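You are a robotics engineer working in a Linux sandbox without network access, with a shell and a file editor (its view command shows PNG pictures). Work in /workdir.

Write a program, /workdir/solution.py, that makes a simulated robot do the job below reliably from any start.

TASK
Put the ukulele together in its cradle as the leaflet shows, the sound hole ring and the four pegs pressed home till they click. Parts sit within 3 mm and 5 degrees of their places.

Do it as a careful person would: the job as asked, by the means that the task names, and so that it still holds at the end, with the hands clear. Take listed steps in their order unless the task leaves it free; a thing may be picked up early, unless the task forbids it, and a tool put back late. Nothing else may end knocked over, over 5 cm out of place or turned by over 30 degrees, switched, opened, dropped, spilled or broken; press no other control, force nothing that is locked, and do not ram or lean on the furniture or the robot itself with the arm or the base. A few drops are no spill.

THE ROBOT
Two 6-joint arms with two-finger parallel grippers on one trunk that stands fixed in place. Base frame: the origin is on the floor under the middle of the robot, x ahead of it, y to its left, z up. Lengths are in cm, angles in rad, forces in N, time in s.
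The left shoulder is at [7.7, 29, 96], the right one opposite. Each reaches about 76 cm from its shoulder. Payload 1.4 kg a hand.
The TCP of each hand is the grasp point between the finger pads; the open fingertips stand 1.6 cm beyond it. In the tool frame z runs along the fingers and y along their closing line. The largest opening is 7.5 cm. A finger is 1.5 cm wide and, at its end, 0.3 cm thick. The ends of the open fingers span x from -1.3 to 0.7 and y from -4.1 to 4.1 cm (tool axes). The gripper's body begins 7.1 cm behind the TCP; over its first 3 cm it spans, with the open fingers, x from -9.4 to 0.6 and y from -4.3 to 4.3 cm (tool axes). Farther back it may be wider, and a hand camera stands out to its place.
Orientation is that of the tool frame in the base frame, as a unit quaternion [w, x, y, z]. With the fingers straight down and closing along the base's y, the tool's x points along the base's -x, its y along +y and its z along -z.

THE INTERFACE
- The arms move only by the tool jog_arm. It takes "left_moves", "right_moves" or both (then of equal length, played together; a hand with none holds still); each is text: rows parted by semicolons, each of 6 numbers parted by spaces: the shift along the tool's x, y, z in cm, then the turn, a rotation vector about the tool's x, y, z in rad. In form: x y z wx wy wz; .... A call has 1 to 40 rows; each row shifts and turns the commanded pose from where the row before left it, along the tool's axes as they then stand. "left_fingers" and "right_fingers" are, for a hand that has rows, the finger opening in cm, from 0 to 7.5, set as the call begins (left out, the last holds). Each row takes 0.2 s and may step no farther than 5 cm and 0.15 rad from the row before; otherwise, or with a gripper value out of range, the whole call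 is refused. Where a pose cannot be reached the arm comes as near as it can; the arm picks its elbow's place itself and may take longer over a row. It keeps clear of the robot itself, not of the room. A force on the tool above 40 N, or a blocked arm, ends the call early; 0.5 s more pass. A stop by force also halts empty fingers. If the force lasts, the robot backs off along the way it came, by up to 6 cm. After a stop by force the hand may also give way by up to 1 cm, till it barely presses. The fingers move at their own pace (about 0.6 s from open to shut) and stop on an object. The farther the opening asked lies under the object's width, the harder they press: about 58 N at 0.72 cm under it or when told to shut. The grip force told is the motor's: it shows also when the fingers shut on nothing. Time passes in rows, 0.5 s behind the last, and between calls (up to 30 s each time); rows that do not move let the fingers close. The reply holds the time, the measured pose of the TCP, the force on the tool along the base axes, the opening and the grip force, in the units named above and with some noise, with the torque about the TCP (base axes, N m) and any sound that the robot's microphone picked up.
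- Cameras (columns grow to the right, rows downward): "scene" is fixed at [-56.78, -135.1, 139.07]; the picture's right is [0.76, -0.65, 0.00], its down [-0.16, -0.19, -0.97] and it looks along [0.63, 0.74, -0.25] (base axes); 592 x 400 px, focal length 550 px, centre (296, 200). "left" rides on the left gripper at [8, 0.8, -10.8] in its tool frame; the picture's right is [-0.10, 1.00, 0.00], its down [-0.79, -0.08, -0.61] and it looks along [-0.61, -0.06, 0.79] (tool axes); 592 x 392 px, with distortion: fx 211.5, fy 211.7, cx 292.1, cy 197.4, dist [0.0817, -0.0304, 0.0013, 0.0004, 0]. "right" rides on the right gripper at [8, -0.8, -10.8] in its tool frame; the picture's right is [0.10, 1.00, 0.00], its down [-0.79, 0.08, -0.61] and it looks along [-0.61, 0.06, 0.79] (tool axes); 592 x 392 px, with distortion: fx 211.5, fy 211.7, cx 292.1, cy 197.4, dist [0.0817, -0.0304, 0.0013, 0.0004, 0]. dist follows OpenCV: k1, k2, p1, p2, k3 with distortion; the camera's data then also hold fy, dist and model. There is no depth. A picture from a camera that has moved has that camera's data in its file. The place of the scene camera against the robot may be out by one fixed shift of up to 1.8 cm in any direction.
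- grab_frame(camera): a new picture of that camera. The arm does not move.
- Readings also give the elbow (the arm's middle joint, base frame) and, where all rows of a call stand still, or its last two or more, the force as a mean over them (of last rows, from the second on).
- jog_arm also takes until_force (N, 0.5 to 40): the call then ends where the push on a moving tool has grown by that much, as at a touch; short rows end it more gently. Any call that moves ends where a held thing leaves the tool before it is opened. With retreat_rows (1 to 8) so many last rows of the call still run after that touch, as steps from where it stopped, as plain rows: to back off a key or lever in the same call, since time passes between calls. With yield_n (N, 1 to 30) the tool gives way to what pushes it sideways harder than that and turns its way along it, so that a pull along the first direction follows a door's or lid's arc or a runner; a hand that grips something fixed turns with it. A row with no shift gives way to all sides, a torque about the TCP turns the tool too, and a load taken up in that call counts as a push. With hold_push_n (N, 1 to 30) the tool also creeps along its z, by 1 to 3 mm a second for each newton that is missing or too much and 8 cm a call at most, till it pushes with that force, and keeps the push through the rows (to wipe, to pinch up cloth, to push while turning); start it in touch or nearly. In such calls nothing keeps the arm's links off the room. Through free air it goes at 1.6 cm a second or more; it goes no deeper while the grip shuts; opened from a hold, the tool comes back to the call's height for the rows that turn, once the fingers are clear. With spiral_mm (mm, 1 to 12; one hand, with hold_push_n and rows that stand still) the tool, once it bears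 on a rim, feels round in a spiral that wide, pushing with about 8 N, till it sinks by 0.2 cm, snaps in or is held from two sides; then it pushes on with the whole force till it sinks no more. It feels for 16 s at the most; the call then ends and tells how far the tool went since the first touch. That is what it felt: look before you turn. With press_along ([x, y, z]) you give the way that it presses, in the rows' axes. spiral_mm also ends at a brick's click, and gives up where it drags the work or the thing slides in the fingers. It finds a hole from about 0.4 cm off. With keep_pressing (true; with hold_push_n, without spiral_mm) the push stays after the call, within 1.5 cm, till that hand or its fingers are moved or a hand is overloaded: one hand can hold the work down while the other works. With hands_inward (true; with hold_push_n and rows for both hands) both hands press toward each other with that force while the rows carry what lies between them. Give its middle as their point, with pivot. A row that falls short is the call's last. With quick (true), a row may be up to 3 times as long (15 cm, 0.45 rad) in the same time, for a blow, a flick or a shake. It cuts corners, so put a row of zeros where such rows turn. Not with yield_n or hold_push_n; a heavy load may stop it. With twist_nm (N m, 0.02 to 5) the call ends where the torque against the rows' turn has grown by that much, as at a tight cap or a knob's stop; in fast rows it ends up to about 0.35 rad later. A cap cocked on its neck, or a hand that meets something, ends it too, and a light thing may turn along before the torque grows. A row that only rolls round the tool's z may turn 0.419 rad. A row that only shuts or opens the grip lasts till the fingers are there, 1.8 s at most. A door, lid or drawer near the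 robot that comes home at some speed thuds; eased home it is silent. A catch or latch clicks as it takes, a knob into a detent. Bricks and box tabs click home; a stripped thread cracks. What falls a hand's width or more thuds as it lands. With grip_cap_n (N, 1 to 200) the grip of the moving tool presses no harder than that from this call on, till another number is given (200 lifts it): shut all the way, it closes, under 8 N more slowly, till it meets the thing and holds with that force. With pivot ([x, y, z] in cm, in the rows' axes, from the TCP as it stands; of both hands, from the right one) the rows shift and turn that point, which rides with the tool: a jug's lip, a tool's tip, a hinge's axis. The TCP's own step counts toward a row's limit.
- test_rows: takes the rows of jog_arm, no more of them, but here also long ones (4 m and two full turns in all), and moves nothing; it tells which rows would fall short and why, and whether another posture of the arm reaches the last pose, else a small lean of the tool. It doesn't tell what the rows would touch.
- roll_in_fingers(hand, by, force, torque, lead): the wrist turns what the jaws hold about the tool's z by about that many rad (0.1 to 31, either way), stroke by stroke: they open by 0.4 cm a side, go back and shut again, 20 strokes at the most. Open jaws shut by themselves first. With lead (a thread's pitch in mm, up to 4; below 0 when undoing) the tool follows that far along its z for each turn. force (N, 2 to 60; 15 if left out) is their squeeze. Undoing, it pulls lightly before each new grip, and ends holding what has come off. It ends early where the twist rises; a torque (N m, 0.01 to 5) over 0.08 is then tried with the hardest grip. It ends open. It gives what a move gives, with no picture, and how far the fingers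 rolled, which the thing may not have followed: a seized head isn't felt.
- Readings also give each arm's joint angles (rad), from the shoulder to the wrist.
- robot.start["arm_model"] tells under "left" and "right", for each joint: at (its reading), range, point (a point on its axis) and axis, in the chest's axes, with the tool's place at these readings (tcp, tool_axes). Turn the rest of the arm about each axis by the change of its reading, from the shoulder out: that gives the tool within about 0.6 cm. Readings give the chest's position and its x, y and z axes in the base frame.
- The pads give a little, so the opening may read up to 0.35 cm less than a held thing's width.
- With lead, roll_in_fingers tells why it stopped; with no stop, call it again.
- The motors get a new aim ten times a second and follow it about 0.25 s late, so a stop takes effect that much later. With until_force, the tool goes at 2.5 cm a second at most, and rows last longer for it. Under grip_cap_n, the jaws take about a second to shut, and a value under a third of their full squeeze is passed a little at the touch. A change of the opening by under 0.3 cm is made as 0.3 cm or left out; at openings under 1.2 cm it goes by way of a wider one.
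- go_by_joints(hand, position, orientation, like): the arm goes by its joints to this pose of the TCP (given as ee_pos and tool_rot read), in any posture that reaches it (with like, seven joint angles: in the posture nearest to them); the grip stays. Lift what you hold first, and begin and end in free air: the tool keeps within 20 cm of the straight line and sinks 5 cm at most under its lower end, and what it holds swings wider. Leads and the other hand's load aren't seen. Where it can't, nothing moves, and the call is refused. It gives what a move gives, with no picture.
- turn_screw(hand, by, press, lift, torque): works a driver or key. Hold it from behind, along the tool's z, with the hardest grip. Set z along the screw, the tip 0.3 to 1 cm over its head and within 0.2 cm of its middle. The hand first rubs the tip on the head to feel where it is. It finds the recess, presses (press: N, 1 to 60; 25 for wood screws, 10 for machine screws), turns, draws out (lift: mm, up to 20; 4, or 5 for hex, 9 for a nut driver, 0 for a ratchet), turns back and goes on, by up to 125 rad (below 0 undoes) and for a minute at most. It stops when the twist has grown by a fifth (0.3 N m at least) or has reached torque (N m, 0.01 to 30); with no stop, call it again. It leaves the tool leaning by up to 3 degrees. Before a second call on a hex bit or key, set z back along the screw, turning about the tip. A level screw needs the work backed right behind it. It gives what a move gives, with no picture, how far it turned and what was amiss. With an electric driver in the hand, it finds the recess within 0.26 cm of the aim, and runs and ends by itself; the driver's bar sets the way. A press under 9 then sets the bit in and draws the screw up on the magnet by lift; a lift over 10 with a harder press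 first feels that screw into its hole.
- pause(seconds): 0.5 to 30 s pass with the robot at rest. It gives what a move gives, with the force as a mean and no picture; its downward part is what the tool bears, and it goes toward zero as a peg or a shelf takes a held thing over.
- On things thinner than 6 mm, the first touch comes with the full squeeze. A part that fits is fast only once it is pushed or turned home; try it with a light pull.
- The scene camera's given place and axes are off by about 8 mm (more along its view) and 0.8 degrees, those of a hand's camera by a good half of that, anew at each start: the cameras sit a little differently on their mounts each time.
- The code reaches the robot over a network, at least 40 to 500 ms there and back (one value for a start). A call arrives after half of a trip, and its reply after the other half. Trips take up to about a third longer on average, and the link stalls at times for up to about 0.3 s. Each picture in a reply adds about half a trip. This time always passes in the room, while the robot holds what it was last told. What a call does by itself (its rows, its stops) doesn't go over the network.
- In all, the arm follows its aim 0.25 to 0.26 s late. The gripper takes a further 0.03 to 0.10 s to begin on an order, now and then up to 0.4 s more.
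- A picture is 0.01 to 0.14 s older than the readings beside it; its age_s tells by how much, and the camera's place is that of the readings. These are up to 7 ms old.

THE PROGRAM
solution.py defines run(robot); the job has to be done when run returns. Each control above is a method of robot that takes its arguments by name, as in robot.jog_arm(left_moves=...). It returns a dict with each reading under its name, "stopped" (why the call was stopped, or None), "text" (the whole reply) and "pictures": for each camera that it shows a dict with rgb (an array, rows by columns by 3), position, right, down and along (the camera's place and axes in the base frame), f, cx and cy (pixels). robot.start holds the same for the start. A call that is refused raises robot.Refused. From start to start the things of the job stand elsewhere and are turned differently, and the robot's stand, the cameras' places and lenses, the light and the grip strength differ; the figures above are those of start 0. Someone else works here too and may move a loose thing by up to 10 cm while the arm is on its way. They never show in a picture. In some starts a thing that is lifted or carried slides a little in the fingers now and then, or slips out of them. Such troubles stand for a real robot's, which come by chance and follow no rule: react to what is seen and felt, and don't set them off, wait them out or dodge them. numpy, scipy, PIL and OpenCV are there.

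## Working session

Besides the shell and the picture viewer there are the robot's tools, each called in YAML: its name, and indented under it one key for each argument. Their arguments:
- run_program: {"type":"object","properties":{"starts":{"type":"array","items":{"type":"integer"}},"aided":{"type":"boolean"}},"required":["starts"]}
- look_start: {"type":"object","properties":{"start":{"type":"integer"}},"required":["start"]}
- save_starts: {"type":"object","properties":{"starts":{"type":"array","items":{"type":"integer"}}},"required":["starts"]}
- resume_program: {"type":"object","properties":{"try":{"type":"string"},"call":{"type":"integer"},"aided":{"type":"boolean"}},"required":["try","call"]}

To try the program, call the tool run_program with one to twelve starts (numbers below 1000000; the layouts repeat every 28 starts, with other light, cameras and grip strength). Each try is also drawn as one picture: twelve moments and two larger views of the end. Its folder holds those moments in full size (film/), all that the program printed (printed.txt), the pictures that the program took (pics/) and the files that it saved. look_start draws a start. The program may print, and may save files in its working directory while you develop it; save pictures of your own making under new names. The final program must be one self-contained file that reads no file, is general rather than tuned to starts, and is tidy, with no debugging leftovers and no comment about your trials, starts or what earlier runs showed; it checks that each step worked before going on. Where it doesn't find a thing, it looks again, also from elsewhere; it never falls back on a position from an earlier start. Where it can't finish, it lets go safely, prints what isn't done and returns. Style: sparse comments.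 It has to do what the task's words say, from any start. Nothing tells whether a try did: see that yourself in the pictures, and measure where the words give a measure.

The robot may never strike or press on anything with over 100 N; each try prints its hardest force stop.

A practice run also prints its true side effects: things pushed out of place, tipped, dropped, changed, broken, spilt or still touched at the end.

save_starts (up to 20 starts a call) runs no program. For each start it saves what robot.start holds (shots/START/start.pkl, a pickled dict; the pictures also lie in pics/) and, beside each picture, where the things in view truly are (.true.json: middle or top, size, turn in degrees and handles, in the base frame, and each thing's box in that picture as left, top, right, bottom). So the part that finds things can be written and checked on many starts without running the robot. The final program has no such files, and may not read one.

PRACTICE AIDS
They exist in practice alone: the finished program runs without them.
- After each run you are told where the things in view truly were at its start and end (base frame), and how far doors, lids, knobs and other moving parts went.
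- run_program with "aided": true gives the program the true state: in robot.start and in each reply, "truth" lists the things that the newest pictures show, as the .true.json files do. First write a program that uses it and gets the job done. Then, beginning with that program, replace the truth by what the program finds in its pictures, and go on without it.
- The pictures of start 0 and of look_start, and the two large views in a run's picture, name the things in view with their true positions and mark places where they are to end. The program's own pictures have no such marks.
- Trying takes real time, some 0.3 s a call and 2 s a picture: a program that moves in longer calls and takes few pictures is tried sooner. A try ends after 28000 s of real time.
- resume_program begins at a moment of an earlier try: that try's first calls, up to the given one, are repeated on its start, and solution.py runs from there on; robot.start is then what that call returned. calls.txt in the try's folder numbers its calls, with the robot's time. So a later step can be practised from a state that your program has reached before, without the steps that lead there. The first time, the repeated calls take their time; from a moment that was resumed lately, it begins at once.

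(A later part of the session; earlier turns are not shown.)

```bash
cd /workdir/dev; cat src/i_hands.py
```

```text
# ---------------------------------------------------------------- handling

# Where a part is pressed on, how far the fingers are open for that, and the force.
PRESSES = dict(neck=((0, .7, 0), .6, 12), fretboard=((0, -7, .56), 2, 5), nut=((0, 0, 1.1), 1.5, 3), ring=((0, 0, .32), 4.35, 18),
               bridge=((0, .6, .9), 2, 6), saddle=((0, 0, 1.1), 1.5, 3))
# Places across a peg hole to try, and how far from home a peg may be to stay in its hole and to fit between the fingers.
POKES = ((0, 0), (0, .18), (0, -.18), (.2, .05), (-.2, .05), (.15, .32), (-.15, .32), (.2, -.25), (-.2, -.25))
THREADED, SQUEEZABLE = 3.5, 3.1
LIGHT, FIRMER = .35, .6  # loads for feeling, as the cm by which they would bend the arm
DIPS = dict(ring=8 * DEG, saddle=5 * DEG)
DEEP = 2.6  # a neck that is no farther from home than this would lift the body with it


class Fit:
    """A held part on its way into a seat."""

    def __init__(self, arm, seat, turn):
        self.arm, self.part, self.seat, self.turn, self.tilt = arm, arm.held, seat, turn, 0 * Z

    @property
    def probes(self):
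        return apply(self.part.T, self.seat.probes)

    def goal(self, short=0., off=0 * Z, twist=0.):
        """The tool's pose with the part so far short of its place, beside it, tilted and twisted."""
        twisted = turned_about(self.seat.probes.mean(0), rot(self.tilt + twist * Z))
        return moved(self.seat.T @ twisted @ self.turn @ inv(self.part.T), off - short * self.seat.way)

    def left(self):
        return self.arm.short_of(self.goal(), self.probes, self.seat.way)

    def off(self):
        return (apply(self.arm.T, self.probes) - apply(self.goal(self.left()), self.probes)).mean(0)

    def hover(self, clearance, off=0 * Z, tolerance=.04, tries=8):
        self.arm.settle(self.goal(self.seat.entry + clearance, off), self.probes, self.seat.way, tolerance, tries)

    def advance(self, short, off, twist=0., **options):
        return self.arm.advance(self.goal(short, off, twist), self.probes, self.seat.way, **options)

    def touch_down(self, height, off):
        """Lowers the part lightly onto what lies about so high over its place."""
        self.hover(.4 + 2 * norm(self.tilt), off, .06)
        self.advance(height + .25 + 2 * norm(self.tilt), off, stride=.2, patience=1.)
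        self.advance(-.3, off, stride=.2, patience=.4, most=.6)
        self.bear()
        return self.left()

    def bear(self, depth=LIGHT):
        self.arm.bear(self.probes.mean(0), depth)

    def wipe(self, way, beyond, most, until=lambda: False, off=0 * Z, steer=.7):
        """Slides the part over what it bears on, till it is caught or so far beyond its place."""
        return self.arm.wipe(self.goal(0, off + beyond * way), self.probes.mean(0), way, LIGHT, most, steer, until)

    def tip(self, tilt):
        """Changes the part's tilt while it bears on its seat."""
        before, turn, self.tilt = self.goal(), norm(tilt - self.tilt), tilt
        self.bear()
        if turn:
            self.arm.follow([before @ step(share * gap(before, self.goal())) for share in np.linspace(0, 1, 2 + int(turn / .025))])
            self.bear()

    def twist(self, angles, until=lambda: False):
        """Turns the part to and fro under the load that it bears."""
        for a, b in zip(angles, angles[1:]):
            for start in np.arange(a, b, 1.5 * np.sign(b - a)):
                if until():
                    return
                self.arm.follow([self.goal(twist=(start + k * np.sign(b - a) / 2) * DEG) for k in range(4)])
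                log('  twist', start, self.left(), self.off(), truth(self.part)) #DEV

    def back_out(self, clearance):
        self.arm.relax()
        self.arm.line(moved(self.arm.T, (self.left() - self.seat.entry - clearance) * self.seat.way), .5)


class Hands(Scene):
    """The moves that touch things."""

    def take_hold(self, arm, T, width, name, on_floor=False):
        way = T[:3, 2]
        arm.exit = -3.5 * way
        arm.settle(backed(T, 1.6), FINGERTIPS, way, .08)
        if arm.advance(T, FINGERTIPS, way, stride=.45) and arm.short_of(T, FINGERTIPS, way) > .3:
            raise Trouble('the fingers met something beside the %s' % name)
        arm.relax()
        arm.settle(T, FINGERTIPS, 0 * way, .08, 10)
        if on_floor:
            arm.advance(T, FINGERTIPS, -Z, .4, .15, patience=.5)
        arm.grip(0)
        log('gripped', name, width, arm.opening, gap(T, arm.T) * (1, 1, 1, 57, 57, 57)) #DEV
        arm.relax()
        return width - .5 < arm.opening < width + .3

    def pick(self, arm, part, grasp, hole=None):
        grasps = GRASPS[part.name]
        G, span, planned = grasps.approach[grasp], grasps.span[grasp], part.T @ grasps.approach[grasp]
        self.travel(arm, backed(planned, HOVER), opening_for(span, GAP + .4))
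        part.loosen(.3, 3)
        view = self.look(arm, part)
        if part.name == 'bridge':
            self.face(part, view)
        if part.name == 'ring':
            part.T = min((part.T @ turn for turn in SYMMETRIES['ring']), key=lambda T: norm(gap(planned, T @ G)[3:]))
        change = gap(planned, part.T @ G)
        if norm(change[:3]) > 1.2 or norm(change[3:]) > 10 * DEG:
            raise Trouble('the %s lies otherwise than planned' % part.name)
        part.tried.append((arm, grasp))
        arm.line(backed(part.T @ G, 2), opening=opening_for(span))
        self.look(arm, part, *[self.neck] * bool(hole))
        if hole:
            part.T = hole.hanging(part)
        if not self.take_hold(arm, part.T @ G, grasps.width[grasp], part.name, grasps.up[grasp, 2] == 0):
            self.lose(part)
            raise Trouble('the %s was missed' % part.name)
        tip = pose(FINGERTIPS[0])
        slip = gap(tip, inv(arm.T) @ part.T @ G @ tip) * (1, 0, 1, 0, 1, 0)
        part.T, part.riding, part.flat, arm.held = tip @ step(slip) @ inv(grasps.T[grasp] @ tip), True, False, part
        part.cov, part.not_at, part.handled, arm.exit = part.doubt(.04, 1.5), [], True, 3 * Z

    def lift(self, arm):
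        arm.retreat(moved(arm.T, 2.8 * Z), .8)
        arm.exit = None
        self.look(arm, arm.held)

    def leave(self, arm):
        """Opens the fingers a little and draws them back."""
        arm.relax()
        T, part, arm.exit = arm.T, arm.held, -3.5 * arm.T[:3, 2]
        arm.grip(min(arm.opening + 1, 7.5))
        if part:
            part.T, part.riding, part.flat, arm.held = T @ part.T, False, False, None
            part.cov = part.doubt(.12, 2.5)
        arm.retreat(backed(arm.T, 2), .6)
        arm.retreat(moved(backed(arm.T, 2), Z), 1.5, max(arm.opening, 4))
        arm.exit = None

    def put_down(self, arm, spot):
        part = arm.held
        self.travel(arm, moved(spot @ inv(part.T), 2 * Z))
        if part.found:
            self.look(arm, part)
        arm.exit = 3 * Z
        arm.advance(spot @ inv(part.T), FINGERTIPS, -Z, .2, .35, patience=.6)
        self.leave(arm)
        if part.name != 'peg':
            middle, yaw = apply(spot, part.middle), rotvec(part.T[:3, :3] @ spot[:3, :3].T)[2]
            part.T = moved(turned_about(middle, rot(yaw * Z)) @ spot, (part.place - middle) * (1, 1, 0))
            part.flat, part.cov = part.name != 'neck', part.doubt((.15, .15, .03), (.3, .3, 2.5))
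        self.look(arm, part)

    def lay_aside(self, arm):
        space, part = self.space(), arm.held
        placed = self.placed(arm)
        spots, cost = free_spots(part, space, rot(np.sign(placed.T[2, 1]) * np.pi / 2 * X) if lies_on_side(placed) else RESTING[part.name][0])
        tool = spots @ inv(part.T)
        cost = cost + strain(arm, [tool, backed(tool, 4)], [(space, moved(tool, .3 * Z), min(arm.opening + 1, 7.5))]).clip(0, 50)
        cost = cost + 50 * (leeway(arm.joints(tool)) < 0) + .03 * norm(tool[:, :3, 3] - arm.T[:3, 3])
        if not len(cost):
            raise Trouble('there is no room for the %s' % part.name)
        self.put_down(arm, spots[cost.argmin()])

    def insert(self, fit):
        """Brings the held part over its seat and feels it in."""
        arm, part, seat = fit.arm, fit.part, fit.seat
        feel = dict(neck=self.sink_neck, nut=self.slide_nut).get(part.name, self.wipe_in)
        for attempt in range(4):
            if not attempt or part.name == 'fretboard':
                self.travel(arm, fit.goal(seat.entry + 1.5, -5.5 * X * (part.name == 'fretboard')))
                self.look(arm, part, *[self.neck] * (seat.carrier is self.neck))
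            if part.name == 'fretboard':
                arm.line(fit.goal(seat.entry + 1.2))
            arm.line(fit.goal(seat.entry + .45))
            fit.hover(.45, tolerance=.1, tries=4)
            self.look(arm, part, *[self.neck] * (part.name == 'nut'))
            arm.exit = (seat.entry + 1) * Z
            done = feel(fit, np.cross(self.random.normal(0, .025 * min(attempt, 4), 3), Z))
            log('insert', part.name, attempt, done, fit.left(), fit.off(), truth(part)) #DEV
            if done:
                return
            fit.back_out(.35)
        raise Trouble('the %s does not go in' % part.name)

    def sink_neck(self, fit, off):
        """Tips the neck so that one corner of its dovetail dips into the socket, and wipes that corner into its place.
        There the heel may still bear on the rim, so it is drawn back a little."""
        arm, seat, side = fit.arm, fit.seat, self.random.choice((-1, 1))
        corner, entered = unit(side * X + Y), lambda: fit.left() < seat.entry - .6
        fit.tilt = np.array([-2.5, 3 * side, 0]) * DEG
        fit.touch_down(seat.entry, off - .35 * corner)
        for way, beyond, most in (corner, .45, 1.), (-Y, .35, .6):
            fit.wipe(way, beyond, most, entered, steer=0)
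            fit.bear(FIRMER)
        fit.twist((0, 3, -3, 0), entered)
        for pitch in (-.7, -3, 1.3, -5, -.7):
            if entered() and fit.left() > .15:
                fit.tilt = pitch * DEG * X
                arm.relax()
                arm.line(fit.goal(fit.left(), fit.off()))
                arm.press(fit.goal(), apply(fit.part.T, seat.probes.mean(0) + 2 * Z), seat.way, 3, sway=1.3 * DEG)
        fit.tilt = 0 * Z
        arm.relax()
        return fit.left() < DEEP

    def wipe_in(self, fit, off):
        """Sets the part down beside its seat, which tells the rim's height, and wipes it to and fro till it drops.
        One that goes into a hollow dips its leading edge."""
        kind, entry = fit.seat.kind, fit.seat.entry
        ahead = fit.seat.T[:3, 0] if kind == 'saddle' else unit(fit.arm.T[:3, 0] * (-1, -1, 0))
        across = np.cross(Z, ahead)
        fit.tilt = dip = DIPS.get(kind, 0) * across
        rim = fit.touch_down(entry, off - .55 * ahead)
        dropped = lambda: fit.left() < min(entry if kind in DIPS else rim, entry) - .26
        for k, (side, aside) in enumerate(((1, 0), (-1, .09), (1, -.09))):
            if k:
                fit.tip(side * dip)
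            caught = fit.wipe(side * ahead, .52, 1., dropped, off + aside * across, .7 * (kind != 'ring'))
            log('caught', caught, fit.left(), fit.off(), truth(fit.part)) #DEV
            if caught or dropped():
                fit.tip(0 * Z)
                fit.bear(FIRMER)
                fit.twist((0, 4.5, -4.5, 0), dropped)
            log('wipe', k, caught, rim, fit.left(), fit.off(), truth(fit.part)) #DEV
            if dropped() or caught and k:
                break
        fit.tilt = 0 * Z
        return dropped()

    def slide_nut(self, fit, off):
        """Wipes the nut over the head to the fretboard's end and back. It leans, so that its rear edge catches in the groove."""
        arm, way = fit.arm, fit.seat.T[:3, 1]
        fit.tilt = NUT_TILT
        fit.touch_down(.2, -.45 * way)
        fit.wipe(way, .35, 1.)
        log('against', fit.left(), fit.off(), truth(fit.part)) #DEV
        fit.bear()
        fit.twist((0, 1.5, -1.5, 0))
        fit.wipe(-way, .3, .6)
        log('back', fit.left(), fit.off(), truth(fit.part)) #DEV
        fit.tip(0 * Z)
        arm.relax()
        self.look(arm, fit.part, self.neck)
        return fit.left() < .4 and (abs(fit.off()[:2]) < (.6, .22)).all()

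    def thread(self, fit):
        """Finds the hole with the peg's tip."""
        arm, part, seat = fit.arm, fit.part, fit.seat
        self.look(arm, part, self.neck)
        for y, z in POKES:
            fit.hover(1.5, tolerance=.1, tries=4)
            self.look(arm, part, self.neck)
            fit.hover(1.3, y * Y + z * Z, .07)
            arm.exit = -(seat.entry + 1) * seat.way
            fit.advance(seat.entry - 2.2, y * Y + z * Z, patience=.6, most=1.6)
            arm.relax()
            self.look(arm, part, self.neck)
            log('insert peg', y, z, fit.left(), fit.off(), seat.misfit(self.placed(arm)), truth(part)) #DEV
            if fit.left() < THREADED and seat.holds(self.placed(arm)):
                return
            fit.back_out(1.5)
        raise Trouble('the peg does not go in')

    def start_peg(self, fit, started):
        """Works the held peg in as far as it goes lightly; its tip circles in the hole to get past catches."""
        arm, part, seat = fit.arm, fit.part, fit.seat
        if started:
            arm.exit = -(seat.entry + 1) * seat.way
            self.look(arm, part, self.neck)
        else:
            self.travel(arm, fit.goal(seat.entry + 2))
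        if started and fit.left() > THREADED:
            fit.back_out(1.5)
        if fit.left() > THREADED:
            self.thread(fit)
        arm.exit = None
        for sway in (1.5, 2.5, 3.5, 2.5):
            if fit.left() < SQUEEZABLE - (.7 if started else .05):
                return
            arm.line(fit.goal(fit.left(), fit.off() * Y))
            arm.press(fit.goal(1.8, fit.off() * Y), apply(part.T, -6.3 * X), seat.way, 2.6, 0, .5, sway * DEG)
            arm.relax()
            self.look(arm, part, self.neck)
            log('wobble', sway, fit.left(), fit.off(), truth(part)) #DEV

    def squeeze_peg(self, part, seat):
        """Presses a started peg home between the fingers: one on its button, the other in the slot of the head."""
        span = lambda: BUTTON_TO_SLOT - seat.misfit(part)[0]
        free = lambda: min(.5, (7.5 - span()) / 2)
        holds = list(itertools.product((1, -1), np.arange(-45, 46, 7.5), (0, .3, -.3)))
        poses, space, options = np.array([seat.T @ vice(*hold, span(), free()) for hold in holds]), self.space(part), []
        for arm in self.arms:
            cost = strain(arm, [poses, backed(poses, 3)], [(space, poses, span() + 2 * free())])
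            cost += [(lean / 45) ** 2 + abs(aside) for _, lean, aside in holds]
            options.append((cost.min(), arm, holds[cost.argmin()]))
        cost, arm, hold = min(options, key=lambda option: option[0])
        log('SQUEEZE', cost, arm.name, hold, span()) #DEV
        if np.isinf(cost):
            raise Trouble('the peg cannot be pressed home')
        tool = lambda *width: seat.T @ vice(*hold, *width)
        self.travel(arm, backed(tool(span(), free()), 3), span() + 2 * free())
        self.look(arm, part, self.neck)
        arm.line(backed(tool(span(), free()), 1.4), opening=span() + 2 * free())
        self.look(arm, part, self.neck)
        if span() > BUTTON_TO_SLOT + SQUEEZABLE + .1:
            return arm
        T, tips = tool(span(), free()), np.outer((-1, 1), arm.opening / 2 * Y) + FINGERTIPS
        arm.exit, arm.heard, way = -3.5 * T[:3, 2], '', T[:3, 2]
        arm.settle(backed(T, 1.2), tips, way, .08, 5)
        arm.advance(backed(T, .3), tips, way, patience=1.)
        arm.advance(T, tips, way, .25, .15, patience=.4)
        arm.relax()
        if arm.short_of(T, tips, way) > .35:
            raise Trouble('the finger does not go into the slot')
        width, stuck = span(), 0
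        arm.grip(width - .1)
        while not arm.clicked() and stuck < 4:
            before, onward = arm.opening, np.clip(arm.opening - .3, BUTTON_TO_SLOT, width)
            rocks = [tool(onward) @ turned_about(FINGERTIPS[0], rot(1.5 * DEG * rot(a * np.pi / 4 * Y) @ X)) for a in range(9 * (stuck > 0))]
            arm.follow([tool(width), *rocks, tool(onward)], before - .5, 2)
            width, stuck = onward, stuck + 1 if arm.opening > before - .1 else 0
            log('  squeeze', arm.opening, stuck, gap(tool(arm.opening + .1), arm.T) * (1, 1, 1, 57, 57, 57), truth(part)) #DEV
            if arm.opening < BUTTON_TO_SLOT - .5:
                break
        seat.felt = arm.clicked()
        log('PEG', seat.felt, truth(part)) #DEV
        part.T = moved(part.T, np.clip(span() - arm.opening - .1, 0, span() - BUTTON_TO_SLOT) * seat.way)
        self.leave(arm)
        return arm

    @staticmethod
    def placed(arm):
        part = copy.copy(arm.held)
        part.T = arm.T @ part.T
        return part

    def touch(self, place, opening):
        """Sets the fingertips of one of the arms on a place; returns the arm and its pose."""
        space, options = self.space(), []
        for arm in self.arms:
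            turns = np.array([leaning(a * DEG, lean * DEG) for a in range(0, 360, 10) for lean in (8, 16, 24, 32, 40, 46, 52)])
            poses = np.array([pose(place() - R @ TIP, R) for R in turns])
            cost = strain(arm, [moved(poses, -1.5 * Z), moved(poses, 3 * Z)], [(space, moved(poses, .9 * Z), opening)])
            outward = unit((place() - shoulder(arm.side) - arm.errors[:3]) * (1, 1, 0))
            cost += 1.5 * (1 + turns[:, 2, 2]) + 2 * (1 + unit(turns[:, :, 0] * (1, 1, 0)) @ outward)
            options.append((cost.min() + .02 * norm(place() - arm.T[:3, 3]), arm, turns[cost.argmin()]))
        cost, arm, R = min(options, key=lambda option: option[0])
        if np.isinf(cost):
            raise Trouble('a place cannot be pressed on')
        log('touch', arm.name, cost, R[:, 2]) #DEV
        self.travel(arm, pose(place() + 2.2 * Z - R @ TIP, R), opening)
        self.look(arm)
        T, arm.exit = pose(place() - R @ TIP, R), 3.5 * Z
        arm.settle(moved(T, .9 * Z), TIP[None], -Z, .08, 4)
        arm.advance(T, TIP[None], -Z, 3, .3, patience=.5)
        return arm, T

    def withdraw(self, arm, opening=None):
        arm.relax()
        if arm.exit is not None:
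            shift, arm.exit = arm.exit, None
            arm.retreat(moved(arm.T, shift), opening=opening)

    def press_down(self, part, seat):
        spot, opening, limit = PRESSES[part.name]
        self.arms[0].heard = self.arms[1].heard = ''
        arm, T = self.touch(lambda: apply(part.T, spot), opening)
        flush = part is self.neck and (apply(arm.T, TIP) - apply(seat.T, spot))[2] < .2
        log('PRESSED', part.name, apply(arm.T, TIP) - apply(seat.T, spot), truth(part)) #DEV
        if not flush and not arm.clicked():
            arm.press(T, TIP, -Z, limit, 3)
        self.withdraw(arm, 5)
        seat.felt = arm.clicked() if seat.kind == 'ring' else flush
        return arm

    def pinch(self, parts, chosen, shift=(0, 0, 0), room=GAP):
        """Grips one of some fitted parts where it sits, by the easiest of the chosen grasps, shifted in the part's axes."""
        grasps, options = GRASPS[parts[0].name], []
        for part, arm in itertools.product(parts, self.arms):
            cost = grasps.cost[chosen] + strain_lying(arm, grasps, chosen, part.T, self.space(part))
            options.append((cost.min(), arm, part, chosen[cost.argmin()]))
        cost, arm, part, k = min(options, key=lambda option: option[0])
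        if np.isinf(cost):
            raise Trouble('the %s cannot be reached' % part.name)
        tool = lambda: part.T @ moved(grasps.T[k], shift)
        self.travel(arm, backed(tool(), 3), opening_for(grasps.width[k], room))
        self.look(arm, self.neck)
        if not self.take_hold(arm, tool(), grasps.width[k], part.name):
            raise Trouble('the %s was missed' % part.name)
        return arm, part

    def centre_nut(self, nut, seat):
        """Pinches the nut together with the neck, which makes their sides flush."""
        nut.move_to(seat.T)
        seat.carrier.riders.append(nut)
        try:
            arm, _ = self.pinch([nut], np.flatnonzero((GRASPS['nut'].up[:, 2] > .6) & (GRASPS['nut'].width > 3)), (0, .35, -.55), 1.9)
        finally:
            seat.carrier.riders.remove(nut)
        self.leave(arm)
        return arm

    def haul(self, shifts):
        """Slides the board along x with both hands, each by its own shift. The world frame goes with the board."""
        space, holds = self.space(), {}
        for arm in self.arms:
            cost, *holds[arm] = plan_haul(arm, shifts, space)
            log('HAUL', arm.name, holds[arm][0], cost, apply(holds[arm][1], TIP), np.arccos(-holds[arm][1][2, 2]) / DEG) #DEV
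            if np.isinf(cost):
                raise Trouble('the board cannot be held')
        for arm in self.arms:
            self.park(arm)
        for arm, (_, T, width) in holds.items():
            self.travel(arm, backed(T, 3), opening_for(width), alone=False)
            self.look(arm)
            if not self.take_hold(arm, T, width, 'board'):
                raise Trouble('the board was missed')
        ends = lambda: np.array([apply(arm.T, TIP) for arm in self.arms]) * (1, 1, 0)
        before, way = ends(), np.sign(sum(shifts)) * X
        left = {arm: shift * way[0] for arm, (shift, _, _) in holds.items()}
        pushes = {arm: arm.pushes(moved(arm.T, left[arm] * way), TIP, way, 1.2, rise=.4 * (way[0] < 0)) for arm in holds}
        try:
            for arm in self.arms * 40:
                if left[arm] > max(0, left[arm.partner] - 2):
                    force, left[arm] = next(pushes[arm])
                    if force > 16:
                        break
        finally:
            for arm in self.arms:
                arm.relax()
            after = ends()
            turn = np.cross(unit(before[0] - before[1]), unit(after[0] - after[1]))
            self.rebase(pose(before.mean(0), rot(-turn)) @ pose(-after.mean(0)))
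        for arm in self.arms:
            self.leave(arm)
        for arm in self.arms:
            self.look(arm)
            log('HAULED', self.table.T[:2, 3], rotvec(self.table.T[:3, :3])[2] / DEG, arm.errors[:3], truth(self.body)) #DEV

    def rebase(self, M):
        for arm in self.arms:
            arm.errors = arm.rebased(M)
            arm.unlearn()
        self.table.T, self.views = M @ self.table.T, []
        for part in self.standing():
            if part.floor() == TABLE_Z:
                part.T = M @ part.T
                part.loosen(.5, 2)
            elif part.points[:, 2].min() < -.4:
                self.lose(part)
```

```bash
cd /workdir/dev; cat src/j_job.py; cat run_a.py; cat s.sh
```

```text
# ---------------------------------------------------------------- the job

NEAR = (54, 48.5)  # how far before the base the body's middle line may lie, at the left and at the right hand
CLICKING = ('ring', 'peg')
LEANING_NUT = pose((0, .02, .24)) @ turned_about(.55 * Z, rot(-23 * DEG * X))


class Job(Hands):
    def __init__(self, robot):
        super().__init__(robot)
        self.located, self.hauls = set(), 0
        self.seats = seats_of(self.body, self.neck, self.named('bridge'))

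    def survey(self):
        for arm in self.arms:
            if arm not in self.located:
                self.station(arm.partner, *PARK)
                self.locate(arm)
                self.located.add(arm)
        for place in (0, -47, 0), (1, 21, 0):
            self.glance(place)
        for part in self.parts:
            if not part.found:
                self.find(part, 6 if part.name == 'saddle' else 14)
                log('FOUND', part.name, part.found, part.place) #DEV

    def need(self, part):
        if not part.found and not self.find(part):
            raise Trouble('the %s was not found' % part.name)

    def move(self, part, seat, later=None):
        """Picks a part up and brings it to a better spot, or into its seat; then it returns the arm."""
        route = plan(self.arms, part, seat, self.space(part), later)
        if np.isinf(route.cost):
            part.loosen(.5, 5)
            self.look_at(part.place, part)
            raise Trouble('the %s cannot be taken' % part.name)
        arm, G = route.arm, GRASPS[part.name].T[route.grasp] #DEV
        log('ROUTE', part.name, route.cost, arm.name, 'lean/tilt', np.arcsin(G[2, :2]) / DEG, G[:3, 3], part.place, isinstance(route.target, tuple) or route.target[:3, 3]) #DEV
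        arm, started = route.arm, part.name == 'peg' and seat.holds(part)
        turn = seat.turn_of(part.T)
        self.pick(arm, part, route.grasp, seat if started else None)
        if not started:
            self.lift(arm)
            if not isinstance(route.target, tuple):
                self.put_down(arm, route.target)
                part.tried = []
                return None
            turn = route.target[1]
        fit, arm.heard = Fit(arm, seat, turn), ''
        if part.name == 'peg':
            self.start_peg(fit, started)
        else:
            self.insert(fit)
        seat.felt = arm.clicked() if part.name in CLICKING else part is self.neck and fit.left() < .15
        self.leave(arm)
        return self.centre_nut(part, seat) if part.name == 'nut' else arm

    def clear_away(self, in_the_way, later):
        for part in self.parts:
            for _ in range(3):
                if part.last_seen is not None:
                    self.need(part)
                if part.found and not part.seat and in_the_way(part):
                    self.move(part, next(seat for seat in self.seats if seat.kind == part.name), later)

    def bring_near(self):
        """Draws the board to where the hands reach the whole neck from above."""
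        shifts = [min(near + arm.errors[0], 0) for arm, near in zip(self.arms, NEAR)]
        if shifts[1] > -1.3 or self.hauls > 3:
            return
        later = [copy.copy(arm) for arm in self.arms]
        for arm, shift in zip(later, shifts):
            arm.errors = arm.rebased(pose(-shift * X))
        self.clear_away(lambda part: part.place[0] < -21.5 or (part.points < (-22, 99, -.3)).all(1).any(), later)
        self.hauls += 1
        self.haul(shifts)
        if NEAR[1] + self.arms[1].errors[0] < -1.3:
            raise Trouble('the board is still far off')

    def clear_neck_rest(self):
        under = lambda part: part is not self.neck and (abs(part.points[:, :2] - (0, -27)) < (2.8, 15)).all(1).any()
        self.clear_away(under, self.arms)

    def work_on(self, part, seat):
        """Presses or centres a part that has started into its seat, twice at most; else moves it."""
        self.need(part)
        started = seat.holds(part) and (seat.kind != 'peg' or seat.misfit(part)[0] > -SQUEEZABLE)
        seat.presses = seat.presses + 1 if started and (seat.presses < 2 or part is self.neck) else 0
        if seat.kind == 'peg' and seat.holds(part):
            part.T = seat.hanging(part)
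        if not seat.presses:
            return self.move(part, seat)
        if seat.kind == 'peg':
            return self.squeeze_peg(part, seat)
        if seat.kind == 'nut' and abs(seat.misfit(part)[0]) > HOME['nut'][0]:
            return self.centre_nut(part, seat)
        return self.press_down(part, seat)

    def fill(self, seat):
        loose = [part for part in self.parts if part.name == seat.kind and not part.seat]
        for _ in range(6):
            part = min(loose, key=lambda part: (not part.found, not seat.holds(part), part.place[0]))
            if not seat.felt:
                arm = self.work_on(part, seat)
                if not arm:
                    continue
            log('RELEASED', part.name, seat.felt, truth(part)) #DEV
            if seat.felt or seat.kind in HOME and self.confirm(part, seat):
                part.seat, seat.part, seat.presses, part.found, part.tried = seat, part, 0, True, []
                if part is self.neck:
                    self.look(arm, part)
                else:
                    part.move_to(seat.T)
                    seat.carrier.riders.append(part)
                return
            if seat.kind not in HOME:
                self.look(arm, part, *[self.neck] * (seat.carrier is self.neck))
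        raise Trouble('the %s is not home' % seat.kind)

    def confirm(self, part, seat):
        """Whether a part is home, by a picture from above and one from the side, and two more in case of doubt."""
        riders, focus = seat.carrier.riders, [self.neck] * (seat.carrier is self.neck)
        for _ in range(2):
            part.move_to(seat.T)
            part.flat, part.cov, seen, leaning = False, part.doubt(.3, 8), True, 0
            for along in (None, unit(X - .45 * Z)):
                seat.carrier.riders, part.mute = riders + [part] * (part not in riders), True
                try:
                    view = self.look_at(part.place, *focus, nearest=13, along=along)
                finally:
                    seat.carrier.riders, part.mute = riders, False
                things = self.fixtures + self.standing() + hand_things(view.opening)
                share, count = view.fit(things, [part], (6, 3, 2), part.group(), 2)[part]
                there, shown = presence(view, things, part)
                log('CONFIRM', part.name, share, int(count), there, shown, unit(part.place - (view.T @ view.mount)[:3, 3]), norm(part.place - (view.T @ view.mount)[:3, 3]), seat.misfit(part), gap(seat.T, part.T)[3:] / DEG, truth(part)) #DEV
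                snap(view, things) #DEV
                seen = seen and share > .5 and there > .4
                if part.name == 'nut':
                    leaning += self.suits(view, things, part, seat.T @ LEANING_NUT) - self.suits(view, things, part, seat.T)
                    log('CONFIRM lean', leaning) #DEV
            if seen and part.name == 'nut' and leaning > -.2 and seat.misfit(part)[1] > -.4:
                part.T = seat.T @ pose(seat.misfit(part)[0] * X) @ LEANING_NUT
            if seen and seat.holds(part, HOME):
                part.move_to(seat.T)
                return True
            if seen and seat.holds(part):
                return False
        if not seen:
            self.lose(part)
        return False

    @staticmethod
    def suits(view, things, nut, T):
        """How well a picture suits the nut in a pose, wherever along its groove."""
        before, nut.T = poses_of([nut]), T
        nut.cov = nut.doubt((.25, .05, .05), (1.5, .5, 1), False)
        score = view.fit(things, [nut], (4, 2, 2), [nut], 1.5)[nut][0] + 2 * presence(view, things, nut)[0]
        restore(before)
        return score

    def inspect(self):
        """Looks at the parts that only lie in their seats, and takes any that has moved as loose again."""
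        for seat in self.seats[1:]:
            if seat.part and seat.kind not in CLICKING and not self.confirm(seat.part, seat):
                for part in seat.part.group():
                    part.seat.carrier.riders.remove(part)
                    part.seat.part, part.seat = None, None

    def askew(self):
        """The angle between the neck and the body."""
        self.look_at((0, -14, TOP), self.body, self.neck, nearest=27)
        log('ASKEW', gap(self.seats[0].T, self.neck.T) * (1, 1, 1, 57, 57, 57), gap(np.eye(4), self.body.T) * (1, 1, 1, 57, 57, 57), truth(self.neck)) #DEV
        return gap(self.seats[0].T, self.neck.T)[5]

    def straighten(self):
        """The joint has play: swings the head by a peg till the neck is in line with the body."""
        for _ in range(5):
            angle = self.askew()
            if abs(angle) < .3 * DEG:
                return
            arm, part = self.pinch([seat.part for seat in self.seats[6:8]], np.flatnonzero(GRASPS['peg'].final))
            shift = angle * (part.place[1] - self.neck.T[1, 3]) * X
            arm.advance(moved(arm.T, shift), FINGERTIPS, unit(shift), 0, .2, patience=2)
            self.neck.move_to(self.neck.T @ pose(turn=rot(-angle * Z)))
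            self.leave(arm)
        raise Trouble('the neck stays askew')

    def put_back(self):
        for _ in range(3):
            shifts = [apply(self.table.T, (0, y, 0))[0] for y in HAND_LINES]
            if max(shifts) < 2.5:
                return
            self.haul(np.maximum(shifts, 0))

    def recover(self):
        """Gets both hands clear and empty."""
        for arm in self.arms:
            part = arm.held
            if part:
                arm.grip(0)
            if part and arm.opening < .08 and not (part.name == 'saddle' and part.found):
                self.lose(part)
                part.T, part.riding, arm.held = arm.T @ part.T, False, None
            stays = arm.held and (part is self.neck or part.name == 'peg' and arm.exit is None)
            if stays and any(seat.holds(self.placed(arm)) for seat in self.seats if seat.kind == part.name):
                self.leave(arm)
            if not arm.held and arm.exit is not None:
                arm.relax()
                arm.grip(min(arm.opening + 1, 7.5))
            self.withdraw(arm)
        for arm in self.arms:
            if arm.held:
                self.lay_aside(arm)
            if arm.mismatches > 1:
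                self.park(arm.partner)
                self.park(arm)
                arm.unlearn()
                self.locate(arm)

    def attempt(self, step, *arguments, tries=8):
        for k in range(tries):
            try:
                if k:
                    self.recover()
                step(*arguments)
                checkpoint(self) #DEV
                return
            except (Trouble, self.robot.Refused) as trouble:
                log('TROUBLE', step.__name__, trouble) #DEV
                reason = trouble
        raise Trouble(reason)

    def assemble(self):
        self.attempt(self.survey)
        self.attempt(self.bring_near)
        if not self.neck.seat:
            self.attempt(self.clear_neck_rest)
        for _ in range(8):
            try:
                for seat in self.seats:
                    if not seat.part:
                        self.attempt(self.fill, seat, tries=4)
                self.attempt(self.straighten)
            except Trouble as trouble:
                print('Checking the work so far, since', trouble)
                self.attempt(self.recover)
            self.attempt(self.inspect)
            if all(seat.part for seat in self.seats):
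                return

    def finish(self):
        self.recover()
        self.put_back()
        if all(seat.part for seat in self.seats):
            self.straighten()

    def rest(self):
        self.recover()
        for arm in self.arms:
            self.park(arm)


def run(robot):
    job = Job(robot)
    for phase in (job.assemble, lambda: job.attempt(job.finish, tries=4), lambda: job.attempt(job.rest, tries=3)):
        try:
            phase()
        except Trouble as trouble:
            print('Gave up:', trouble)
    missing = [seat.kind for seat in job.seats if not seat.part]
    print('Not fitted: ' + ', '.join(missing) if missing else 'The ukulele is put together.')
_run=run; _Job=Job
def run(robot):
    import traceback,pickle,os,time
    global checkpoint,Job
    class Count:
        n=0; start=robot.start; Refused=robot.Refused; pics=0; k=0
        def __getattr__(s,k):
            def f(**a):
                if os.path.exists('STOP'): raise Stop
                Count.n+=1; Count.pics+=k=='grab_frame'; r=getattr(robot,k)(**a)
                if r.get('truth'): TRUTH['now']=r['truth']['things'] if isinstance(r['truth'],dict) else r['truth']
                return r
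            return f
    t0=time.time(); cfg=eval(open('/workdir/dev/cfg.txt').read()); cfg={**cfg.get('all',{}),**cfg.get(int(os.getcwd().split('start')[-1]),{})}
    TRUTH['also']=cfg.get('also',('body',))
    class Stop(Exception): pass
    global log
    log0=log
    def log(*a):
        log0(*a); Count.tr=getattr(Count,'tr',0)+(a[0]=='TROUBLE')
        if Count.tr>cfg.get('troubles',99) and a[0]=='TROUBLE': raise Stop
    def checkpoint(job):
        Count.k+=1; P=job.parts+[job.body]
        pickle.dump(dict(n=Count.n,k=Count.k,table=job.table.T,hauls=job.hauls,clicked=[s.felt for s in job.seats],arms=[{a:v for a,v in vars(x).items() if a not in('robot','held','partner')} for x in job.arms],
            parts=[dict({a:v for a,v in vars(p).items() if a not in('shape','seat','riders','tried')},seat=p.seat and job.seats.index(p.seat),riders=[job.parts.index(r) for r in p.riders]) for p in P]),open('ck%d.pkl'%Count.k,'wb'))
        done=sum(bool(s.part) for s in job.seats)
        log('CHECKPOINT',Count.k,'done',done,'call',Count.n,'pics',Count.pics,'t',int(time.time()-t0))
        pickle.dump(DUMPS,open('dumps.pkl','wb'))
        if done>=cfg.get('stop',99) or Count.k>=cfg.get('stopk',99): raise Stop
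    if cfg.get('ck'):
        d=pickle.load(open(cfg['ck'],'rb')); Count.n=d['n']; Count.k=d['k']-2; Arm.__init__=lambda s,r,n:vars(s).update(d['arms'][n=='right'],robot=r,held=None)
        def Job(r):
            job=_Job(r); job.table.T=d['table']; job.hauls=d['hauls']; job.located=set(job.arms)
            for s,c in zip(job.seats,d['clicked']): s.felt=c
            for p,v in zip(job.parts+[job.body],d['parts']):
                vars(p).update(v,seat=None if v['seat'] is None else job.seats[v['seat']],riders=[job.parts[r] for r in v['riders']])
                if p.seat: p.seat.part=p
            exec(cfg.get('code',''),globals(),locals())
            return job
    try: _run(Count())
    except Stop: pass
    except Exception: print(traceback.format_exc()[-500:])
    pickle.dump(DUMPS,open('dumps.pkl','wb'))
#!/bin/bash
# s.sh run-glob [pattern] : short summary
for d in /workdir/runs/$1; do echo == $d; cat $d/printed.txt | tail -3; sed 's/  */ /g; s/\[ /[/g; s/, /,/g' $d/log.txt | grep "${2:-^TROUBLE\|^ROUTE\|^RELEASED\|^PRESSED\|^PEG\|^ASKEW\|^HAULED\|^INSPECT\|^ !}" | cut -c1-${3:-170}; done
```

```bash
cd /workdir/dev; ./s.sh '04*_start*' '^CONFIRM nut' 200 | cut -c1-210 | head -40; ./s.sh '041_start*' '^insert peg\|^wobble\|^SQUEEZE\|^PEG' 150 | head -70
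```

```text
== /workdir/runs/040_start0
Checking the work so far, since the nut was not found
CONFIRM nut 0.82 54 1.03 0.93 [0.50 0.20 -0.84] 22.08 [0.12 0.06 -0.00 14.11] [-14.07 1.04 -0.10] T[48.1,-18.5,81.0] y-97.0 t23 T[48.5,-14.7,78.7] y-97.0 t0
CONFIRM nut 0.43 31 0.98 0.80 [0.82 0.24 -0.52] 13.77 [0.24 0.07 -0.19 13.50] [-13.28 2.06 -1.34] T[48.1,-18.5,81.0] y-97.0 t23 T[48.5,-14.7,78.7] y-97.0 t0
CONFIRM nut 0.95 50 1.07 0.94 [0.52 0.28 -0.81] 20.57 [0.07 0.05 0.09 12.81] [-12.67 1.89 0.34] T[48.1,-18.5,81.0] y-97.0 t23 T[48.5,-14.7,78.7] y-97.0 t0
CONFIRM nut 0.86 42 0.95 0.99 [0.71 0.17 -0.68] 14.14 [0.05 0.02 0.18 12.51] [-12.50 0.48 -0.30] T[48.1,-18.5,81.0] y-97.0 t23 T[48.5,-14.7,78.7] y-97.0 t0
== /workdir/runs/040_start18
Checking the work so far, since the left arm was stopped: stopped in row 5 (left hand): the arm was blocked; the commanded pose is now the measured one
== /workdir/runs/041_start18
CONFIRM nut 0.87 44 0.85 0.99 [0.26 -0.09 -0.96] 20.33 [0.05 -0.12 -0.13 5.87] [3.92 4.36 -0.19] T[46.9,-23.1,80.8] y-96.0 t0 T[47.3,-19.2,78.7] y-96.0 t0
CONFIRM nut 0.87 33 0.89 0.76 [0.91 -0.19 -0.37] 15.19 [0.06 -0.09 -0.12 6.85] [4.67 4.82 -1.38] T[46.9,-23.1,80.8] y-96.0 t0 T[47.3,-19.2,78.7] y-96.0 t0
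== /workdir/runs/041_start4
The ukulele is put together.
CONFIRM nut 0.69 34 0.56 0.95 [0.45 0.18 -0.87] 22.60 [-0.00 -0.01 -0.04 3.74] [-1.58 3.21 1.09] T[50.7,-13.8,76.7] y-97.0 t90 T[47.7,-9.6,78.7] y-97.0 t0
CONFIRM nut 0.62 55 0.45 1.00 [0.89 -0.05 -0.46] 13.13 [0.03 -0.03 -0.07 8.42] [-6.01 5.82 0.92] T[50.7,-13.8,76.7] y-97.0 t90 T[47.7,-9.6,78.7] y-97.0 t0
CONFIRM nut 0.62 48 0.58 0.97 [0.61 0.24 -0.76] 14.64 [0.09 0.00 -0.08 6.15] [5.78 1.92 0.88] T[50.6,-13.7,76.7] y-97.0 t90 T[47.3,-9.4,78.7] y-98.0 t0
CONFIRM nut 0.49 16 0.50 0.84 [0.90 0.19 -0.40] 19.45 [0.21 0.09 -0.30 6.40] [5.37 3.16 1.49] T[47.3,-9.4,78.7] y-98.0 t0
CONFIRM nut 0.57 48 0.60 0.94 [0.41 0.20 -0.89] 16.12 [0.03 -0.06 0.04 4.77] [0.48 -4.60 -1.16] T[50.6,-13.7,76.7] y-97.0 t90 T[47.3,-9.4,78.7] y-98.0 t0
CONFIRM nut 0.51 34 0.43 0.86 [0.89 0.13 -0.45] 17.81 [0.06 -0.09 -0.01 6.92] [-4.93 -4.70 -1.24] T[47.3,-9.4,78.7] y-98.0 t0
== /workdir/runs/041_start18
insert peg 0 0 3.07 [0.00 -0.02 -0.09] [-3.07 0.01 -0.03 1.47] T[42.7,-25.7,79.5] y-95.0 t90 T[47.7,-19.2,78.6] y-94.0 t0
wobble 1.50 3.18 [0.00 -0.02 -0.11] T[42.6,-25.8,79.6] y-94.0 t89 T[47.7,-19.3,78.7] y-94.0 t0
wobble 2.50 3.03 [-0.00 0.02 0.01] T[42.7,-25.8,79.7] y-94.0 t90 T[47.7,-19.3,78.7] y-95.0 t0
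wobble 3.50 3.04 [-0.00 0.01 -0.07] T[42.7,-25.7,79.7] y-95.0 t90 T[47.7,-19.3,78.7] y-95.0 t0
wobble 1.50 3.06 [0.00 0.00 0.02] T[42.8,-25.8,79.9] y-95.0 t89 T[47.8,-19.3,78.8] y-94.0 t1
wobble 2.50 3.03 [-0.00 0.01 -0.06] T[42.9,-25.8,79.8] y-95.0 t89 T[47.9,-19.3,78.8] y-94.0 t1
wobble 3.50 3.06 [-0.00 0.04 -0.02] T[43.0,-25.7,80.0] y-95.0 t90 T[48.0,-19.3,78.9] y-94.0 t1
wobble 1.50 2.16 [-0.00 0.01 0.04] T[44.0,-25.9,80.0] y-94.0 t90 T[48.0,-19.3,79.0] y-94.0 t1
SQUEEZE 0.60 right (1,np.float64(0.0),-0.3) 6.23
PEG True T[45.4,-25.9,79.5] y-95.0 t91 T[47.7,-19.2,78.6] y-95.0 t1
insert peg 0 0 2.96 [0.00 0.02 -0.20] [-2.96 0.06 -0.11 1.73] T[45.6,-26.0,79.4] y-94.0 t91 T[47.8,-19.3,78.5] y-95.0 t1
wobble 1.50 2.95 [-0.00 0.00 -0.07] T[42.6,-30.0,79.7] y-95.0 t89 T[47.8,-19.4,78.7] y-94.0 t0
wobble 2.50 2.19 [0.00 -0.02 -0.06] T[45.7,-26.0,79.7] y-94.0 t90 T[47.9,-19.4,78.8] y-94.0 t0
SQUEEZE 0.30 right (1,np.float64(0.0),0) 6.24
PEG True T[45.4,-26.0,79.4] y-95.0 t91 T[47.6,-19.3,78.6] y-95.0 t1
== /workdir/runs/041_start4
The ukulele is put together.
insert peg 0 0 2.88 [-0.00 0.00 -0.11] [-2.88 0.05 -0.08 0.84] T[43.2,-15.7,79.6] y-96.0 t90 T[48.4,-9.4,78.7] y-95.0 t0
wobble 1.50 2.87 [-0.00 0.04 -0.10] T[43.3,-15.7,79.6] y-96.0 t89 T[48.4,-9.4,78.7] y-95.0 t0
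wobble 2.50 2.87 [-0.00 0.06 -0.10] T[43.3,-15.7,79.7] y-96.0 t89 T[48.4,-9.4,78.7] y-95.0 t0
wobble 3.50 2.84 [-0.00 0.05 -0.16] T[43.6,-15.8,79.8] y-96.0 t90 T[48.6,-9.4,78.8] y-95.0 t1
wobble 1.50 2.10 [-0.00 0.03 -0.07] T[44.4,-15.7,80.2] y-96.0 t90 T[48.7,-9.4,79.1] y-95.0 t2
SQUEEZE 0.60 right (-1,np.float64(0.0),0.3) 6.34
PEG True T[45.9,-15.9,79.5] y-96.0 t91 T[48.2,-9.3,78.6] y-96.0 t1
insert peg 0 0 2.83 [-0.00 0.01 -0.07] [-2.83 0.04 0.05 1.96] T[43.1,-19.9,79.7] y-96.0 t88 T[48.4,-9.4,78.7] y-95.0 t0
wobble 1.50 2.05 [-0.00 0.00 -0.07] T[46.2,-16.0,79.5] y-95.0 t90 T[48.4,-9.3,78.6] y-95.0 t0
SQUEEZE 0.30 right (-1,np.float64(0.0),0) 6.10
PEG True T[46.1,-16.0,79.4] y-96.0 t91 T[48.4,-9.3,78.6] y-96.0 t1
insert peg 0 0 2.95 [-0.00 0.04 -0.12] [-2.95 -0.16 -0.02 2.49] T[45.5,-15.9,79.6] y-97.0 t90 T[48.0,-9.3,78.7] y-97.0 t0
wobble 1.50 2.97 [-0.00 0.02 -0.12] T[44.7,-15.8,79.6] y-98.0 t90 T[47.3,-9.3,78.7] y-98.0 t0
wobble 2.50 3.00 [-0.00 0.01 -0.09] T[44.0,-20.0,80.0] y-98.0 t90 T[47.2,-9.3,78.9] y-98.0 t1
wobble 3.50 3.01 [0.00 0.04 -0.05] T[43.7,-19.9,80.6] y-99.0 t90 T[47.0,-9.2,79.3] y-99.0 t2
wobble 1.50 2.85 [0.00 0.04 -0.05] T[49.6,-18.7,80.7] y80.0 t88 T[46.7,-9.2,79.3] y-99.0 t2
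wobble 2.50 2.73 [0.00 0.02 -0.05] T[42.7,-19.6,81.0] y-101.0 t91 T[46.3,-9.1,79.6] y-101.0 t2
wobble 3.50 2.70 [0.00 0.03 0.02] T[48.7,-18.6,81.3] y79.0 t88 T[46.2,-9.1,79.8] y-101.0 t3
wobble 1.50 2.63 [-0.00 0.01 0.07] T[48.5,-18.6,81.4] y79.0 t87 T[46.1,-9.0,79.9] y-101.0 t3
wobble 2.50 2.00 [-0.00 0.00 0.15] T[47.7,-18.5,81.0] y78.0 t88 T[45.9,-9.0,79.7] y-102.0 t2
SQUEEZE 0.44 right (1,np.float64(-7.5),0) 5.63
PEG True T[44.7,-15.8,79.6] y-98.0 t90 T[47.4,-9.3,78.7] y-98.0 t0
insert peg 0 0 2.89 [-0.00 -0.00 0.02] [-2.89 0.03 0.13 1.77] T[50.0,-23.0,80.0] y81.0 t87 T[47.4,-9.3,78.8] y-98.0 t1
wobble 1.50 2.76 [-0.00 -0.02 0.12] T[49.7,-22.9,80.9] y81.0 t87 T[47.3,-9.3,79.3] y-98.0 t2
wobble 2.50 2.74 [-0.00 -0.01 -0.03] T[49.1,-22.9,80.4] y81.0 t88 T[46.9,-9.3,79.1] y-99.0 t1
wobble 3.50 2.95 [-0.00 -0.03 0.00] T[49.0,-22.8,81.0] y81.0 t90 T[46.7,-9.2,79.5] y-100.0 t3
wobble 1.50 2.92 [-0.01 -0.08 0.11] T[48.8,-22.8,81.2] y81.0 t89 T[46.6,-9.1,79.6] y-100.0 t3
wobble 2.50 2.87 [-0.00 -0.05 0.02] T[48.5,-22.7,81.2] y81.0 t89 T[46.4,-9.1,79.7] y-100.0 t3
wobble 3.50 2.78 [-0.00 -0.04 0.09] T[48.2,-22.7,81.4] y80.0 t88 T[46.3,-9.1,79.8] y-100.0 t3
wobble 1.50 2.73 [-0.00 -0.04 0.08] T[48.0,-22.7,81.3] y80.0 t89 T[46.2,-9.1,79.8] y-101.0 t2
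wobble 2.50 2.67 [-0.01 -0.07 0.17] T[47.7,-22.7,81.3] y78.0 t88 T[46.1,-9.0,79.8] y-101.0 t2
wobble 3.50 2.66 [-0.00 -0.02 0.05] T[47.4,-22.7,81.1] y78.0 t88 T[45.9,-9.0,79.7] y-102.0 t2
SQUEEZE 0.65 right (-1,np.float64(0.0),0.3) 6.04
wobble 1.50 2.82 [-0.00 -0.03 0.03] T[49.2,-22.9,80.3] y80.0 t89 T[46.9,-9.2,79.1] y-99.0 t1
wobble 2.50 2.84 [-0.00 -0.04 0.15] T[49.0,-22.9,80.9] y81.0 t90 T[46.7,-9.2,79.4] y-99.0 t2
wobble 3.50 2.75 [-0.01 -0.08 0.19] T[48.3,-22.7,80.9] y80.0 t90 T[46.4,-9.1,79.5] y-100.0 t2
wobble 1.50 2.01 [-0.00 -0.03 0.12] T[47.7,-22.7,81.2] y79.0 t90 T[46.4,-9.1,79.7] y-100.0 t2
SQUEEZE 0.64 right (-1,np.float64(0.0),0.3) 5.82
PEG True T[44.7,-15.9,79.3] y-98.0 t89 T[47.3,-9.4,78.7] y-98.0 t2
```

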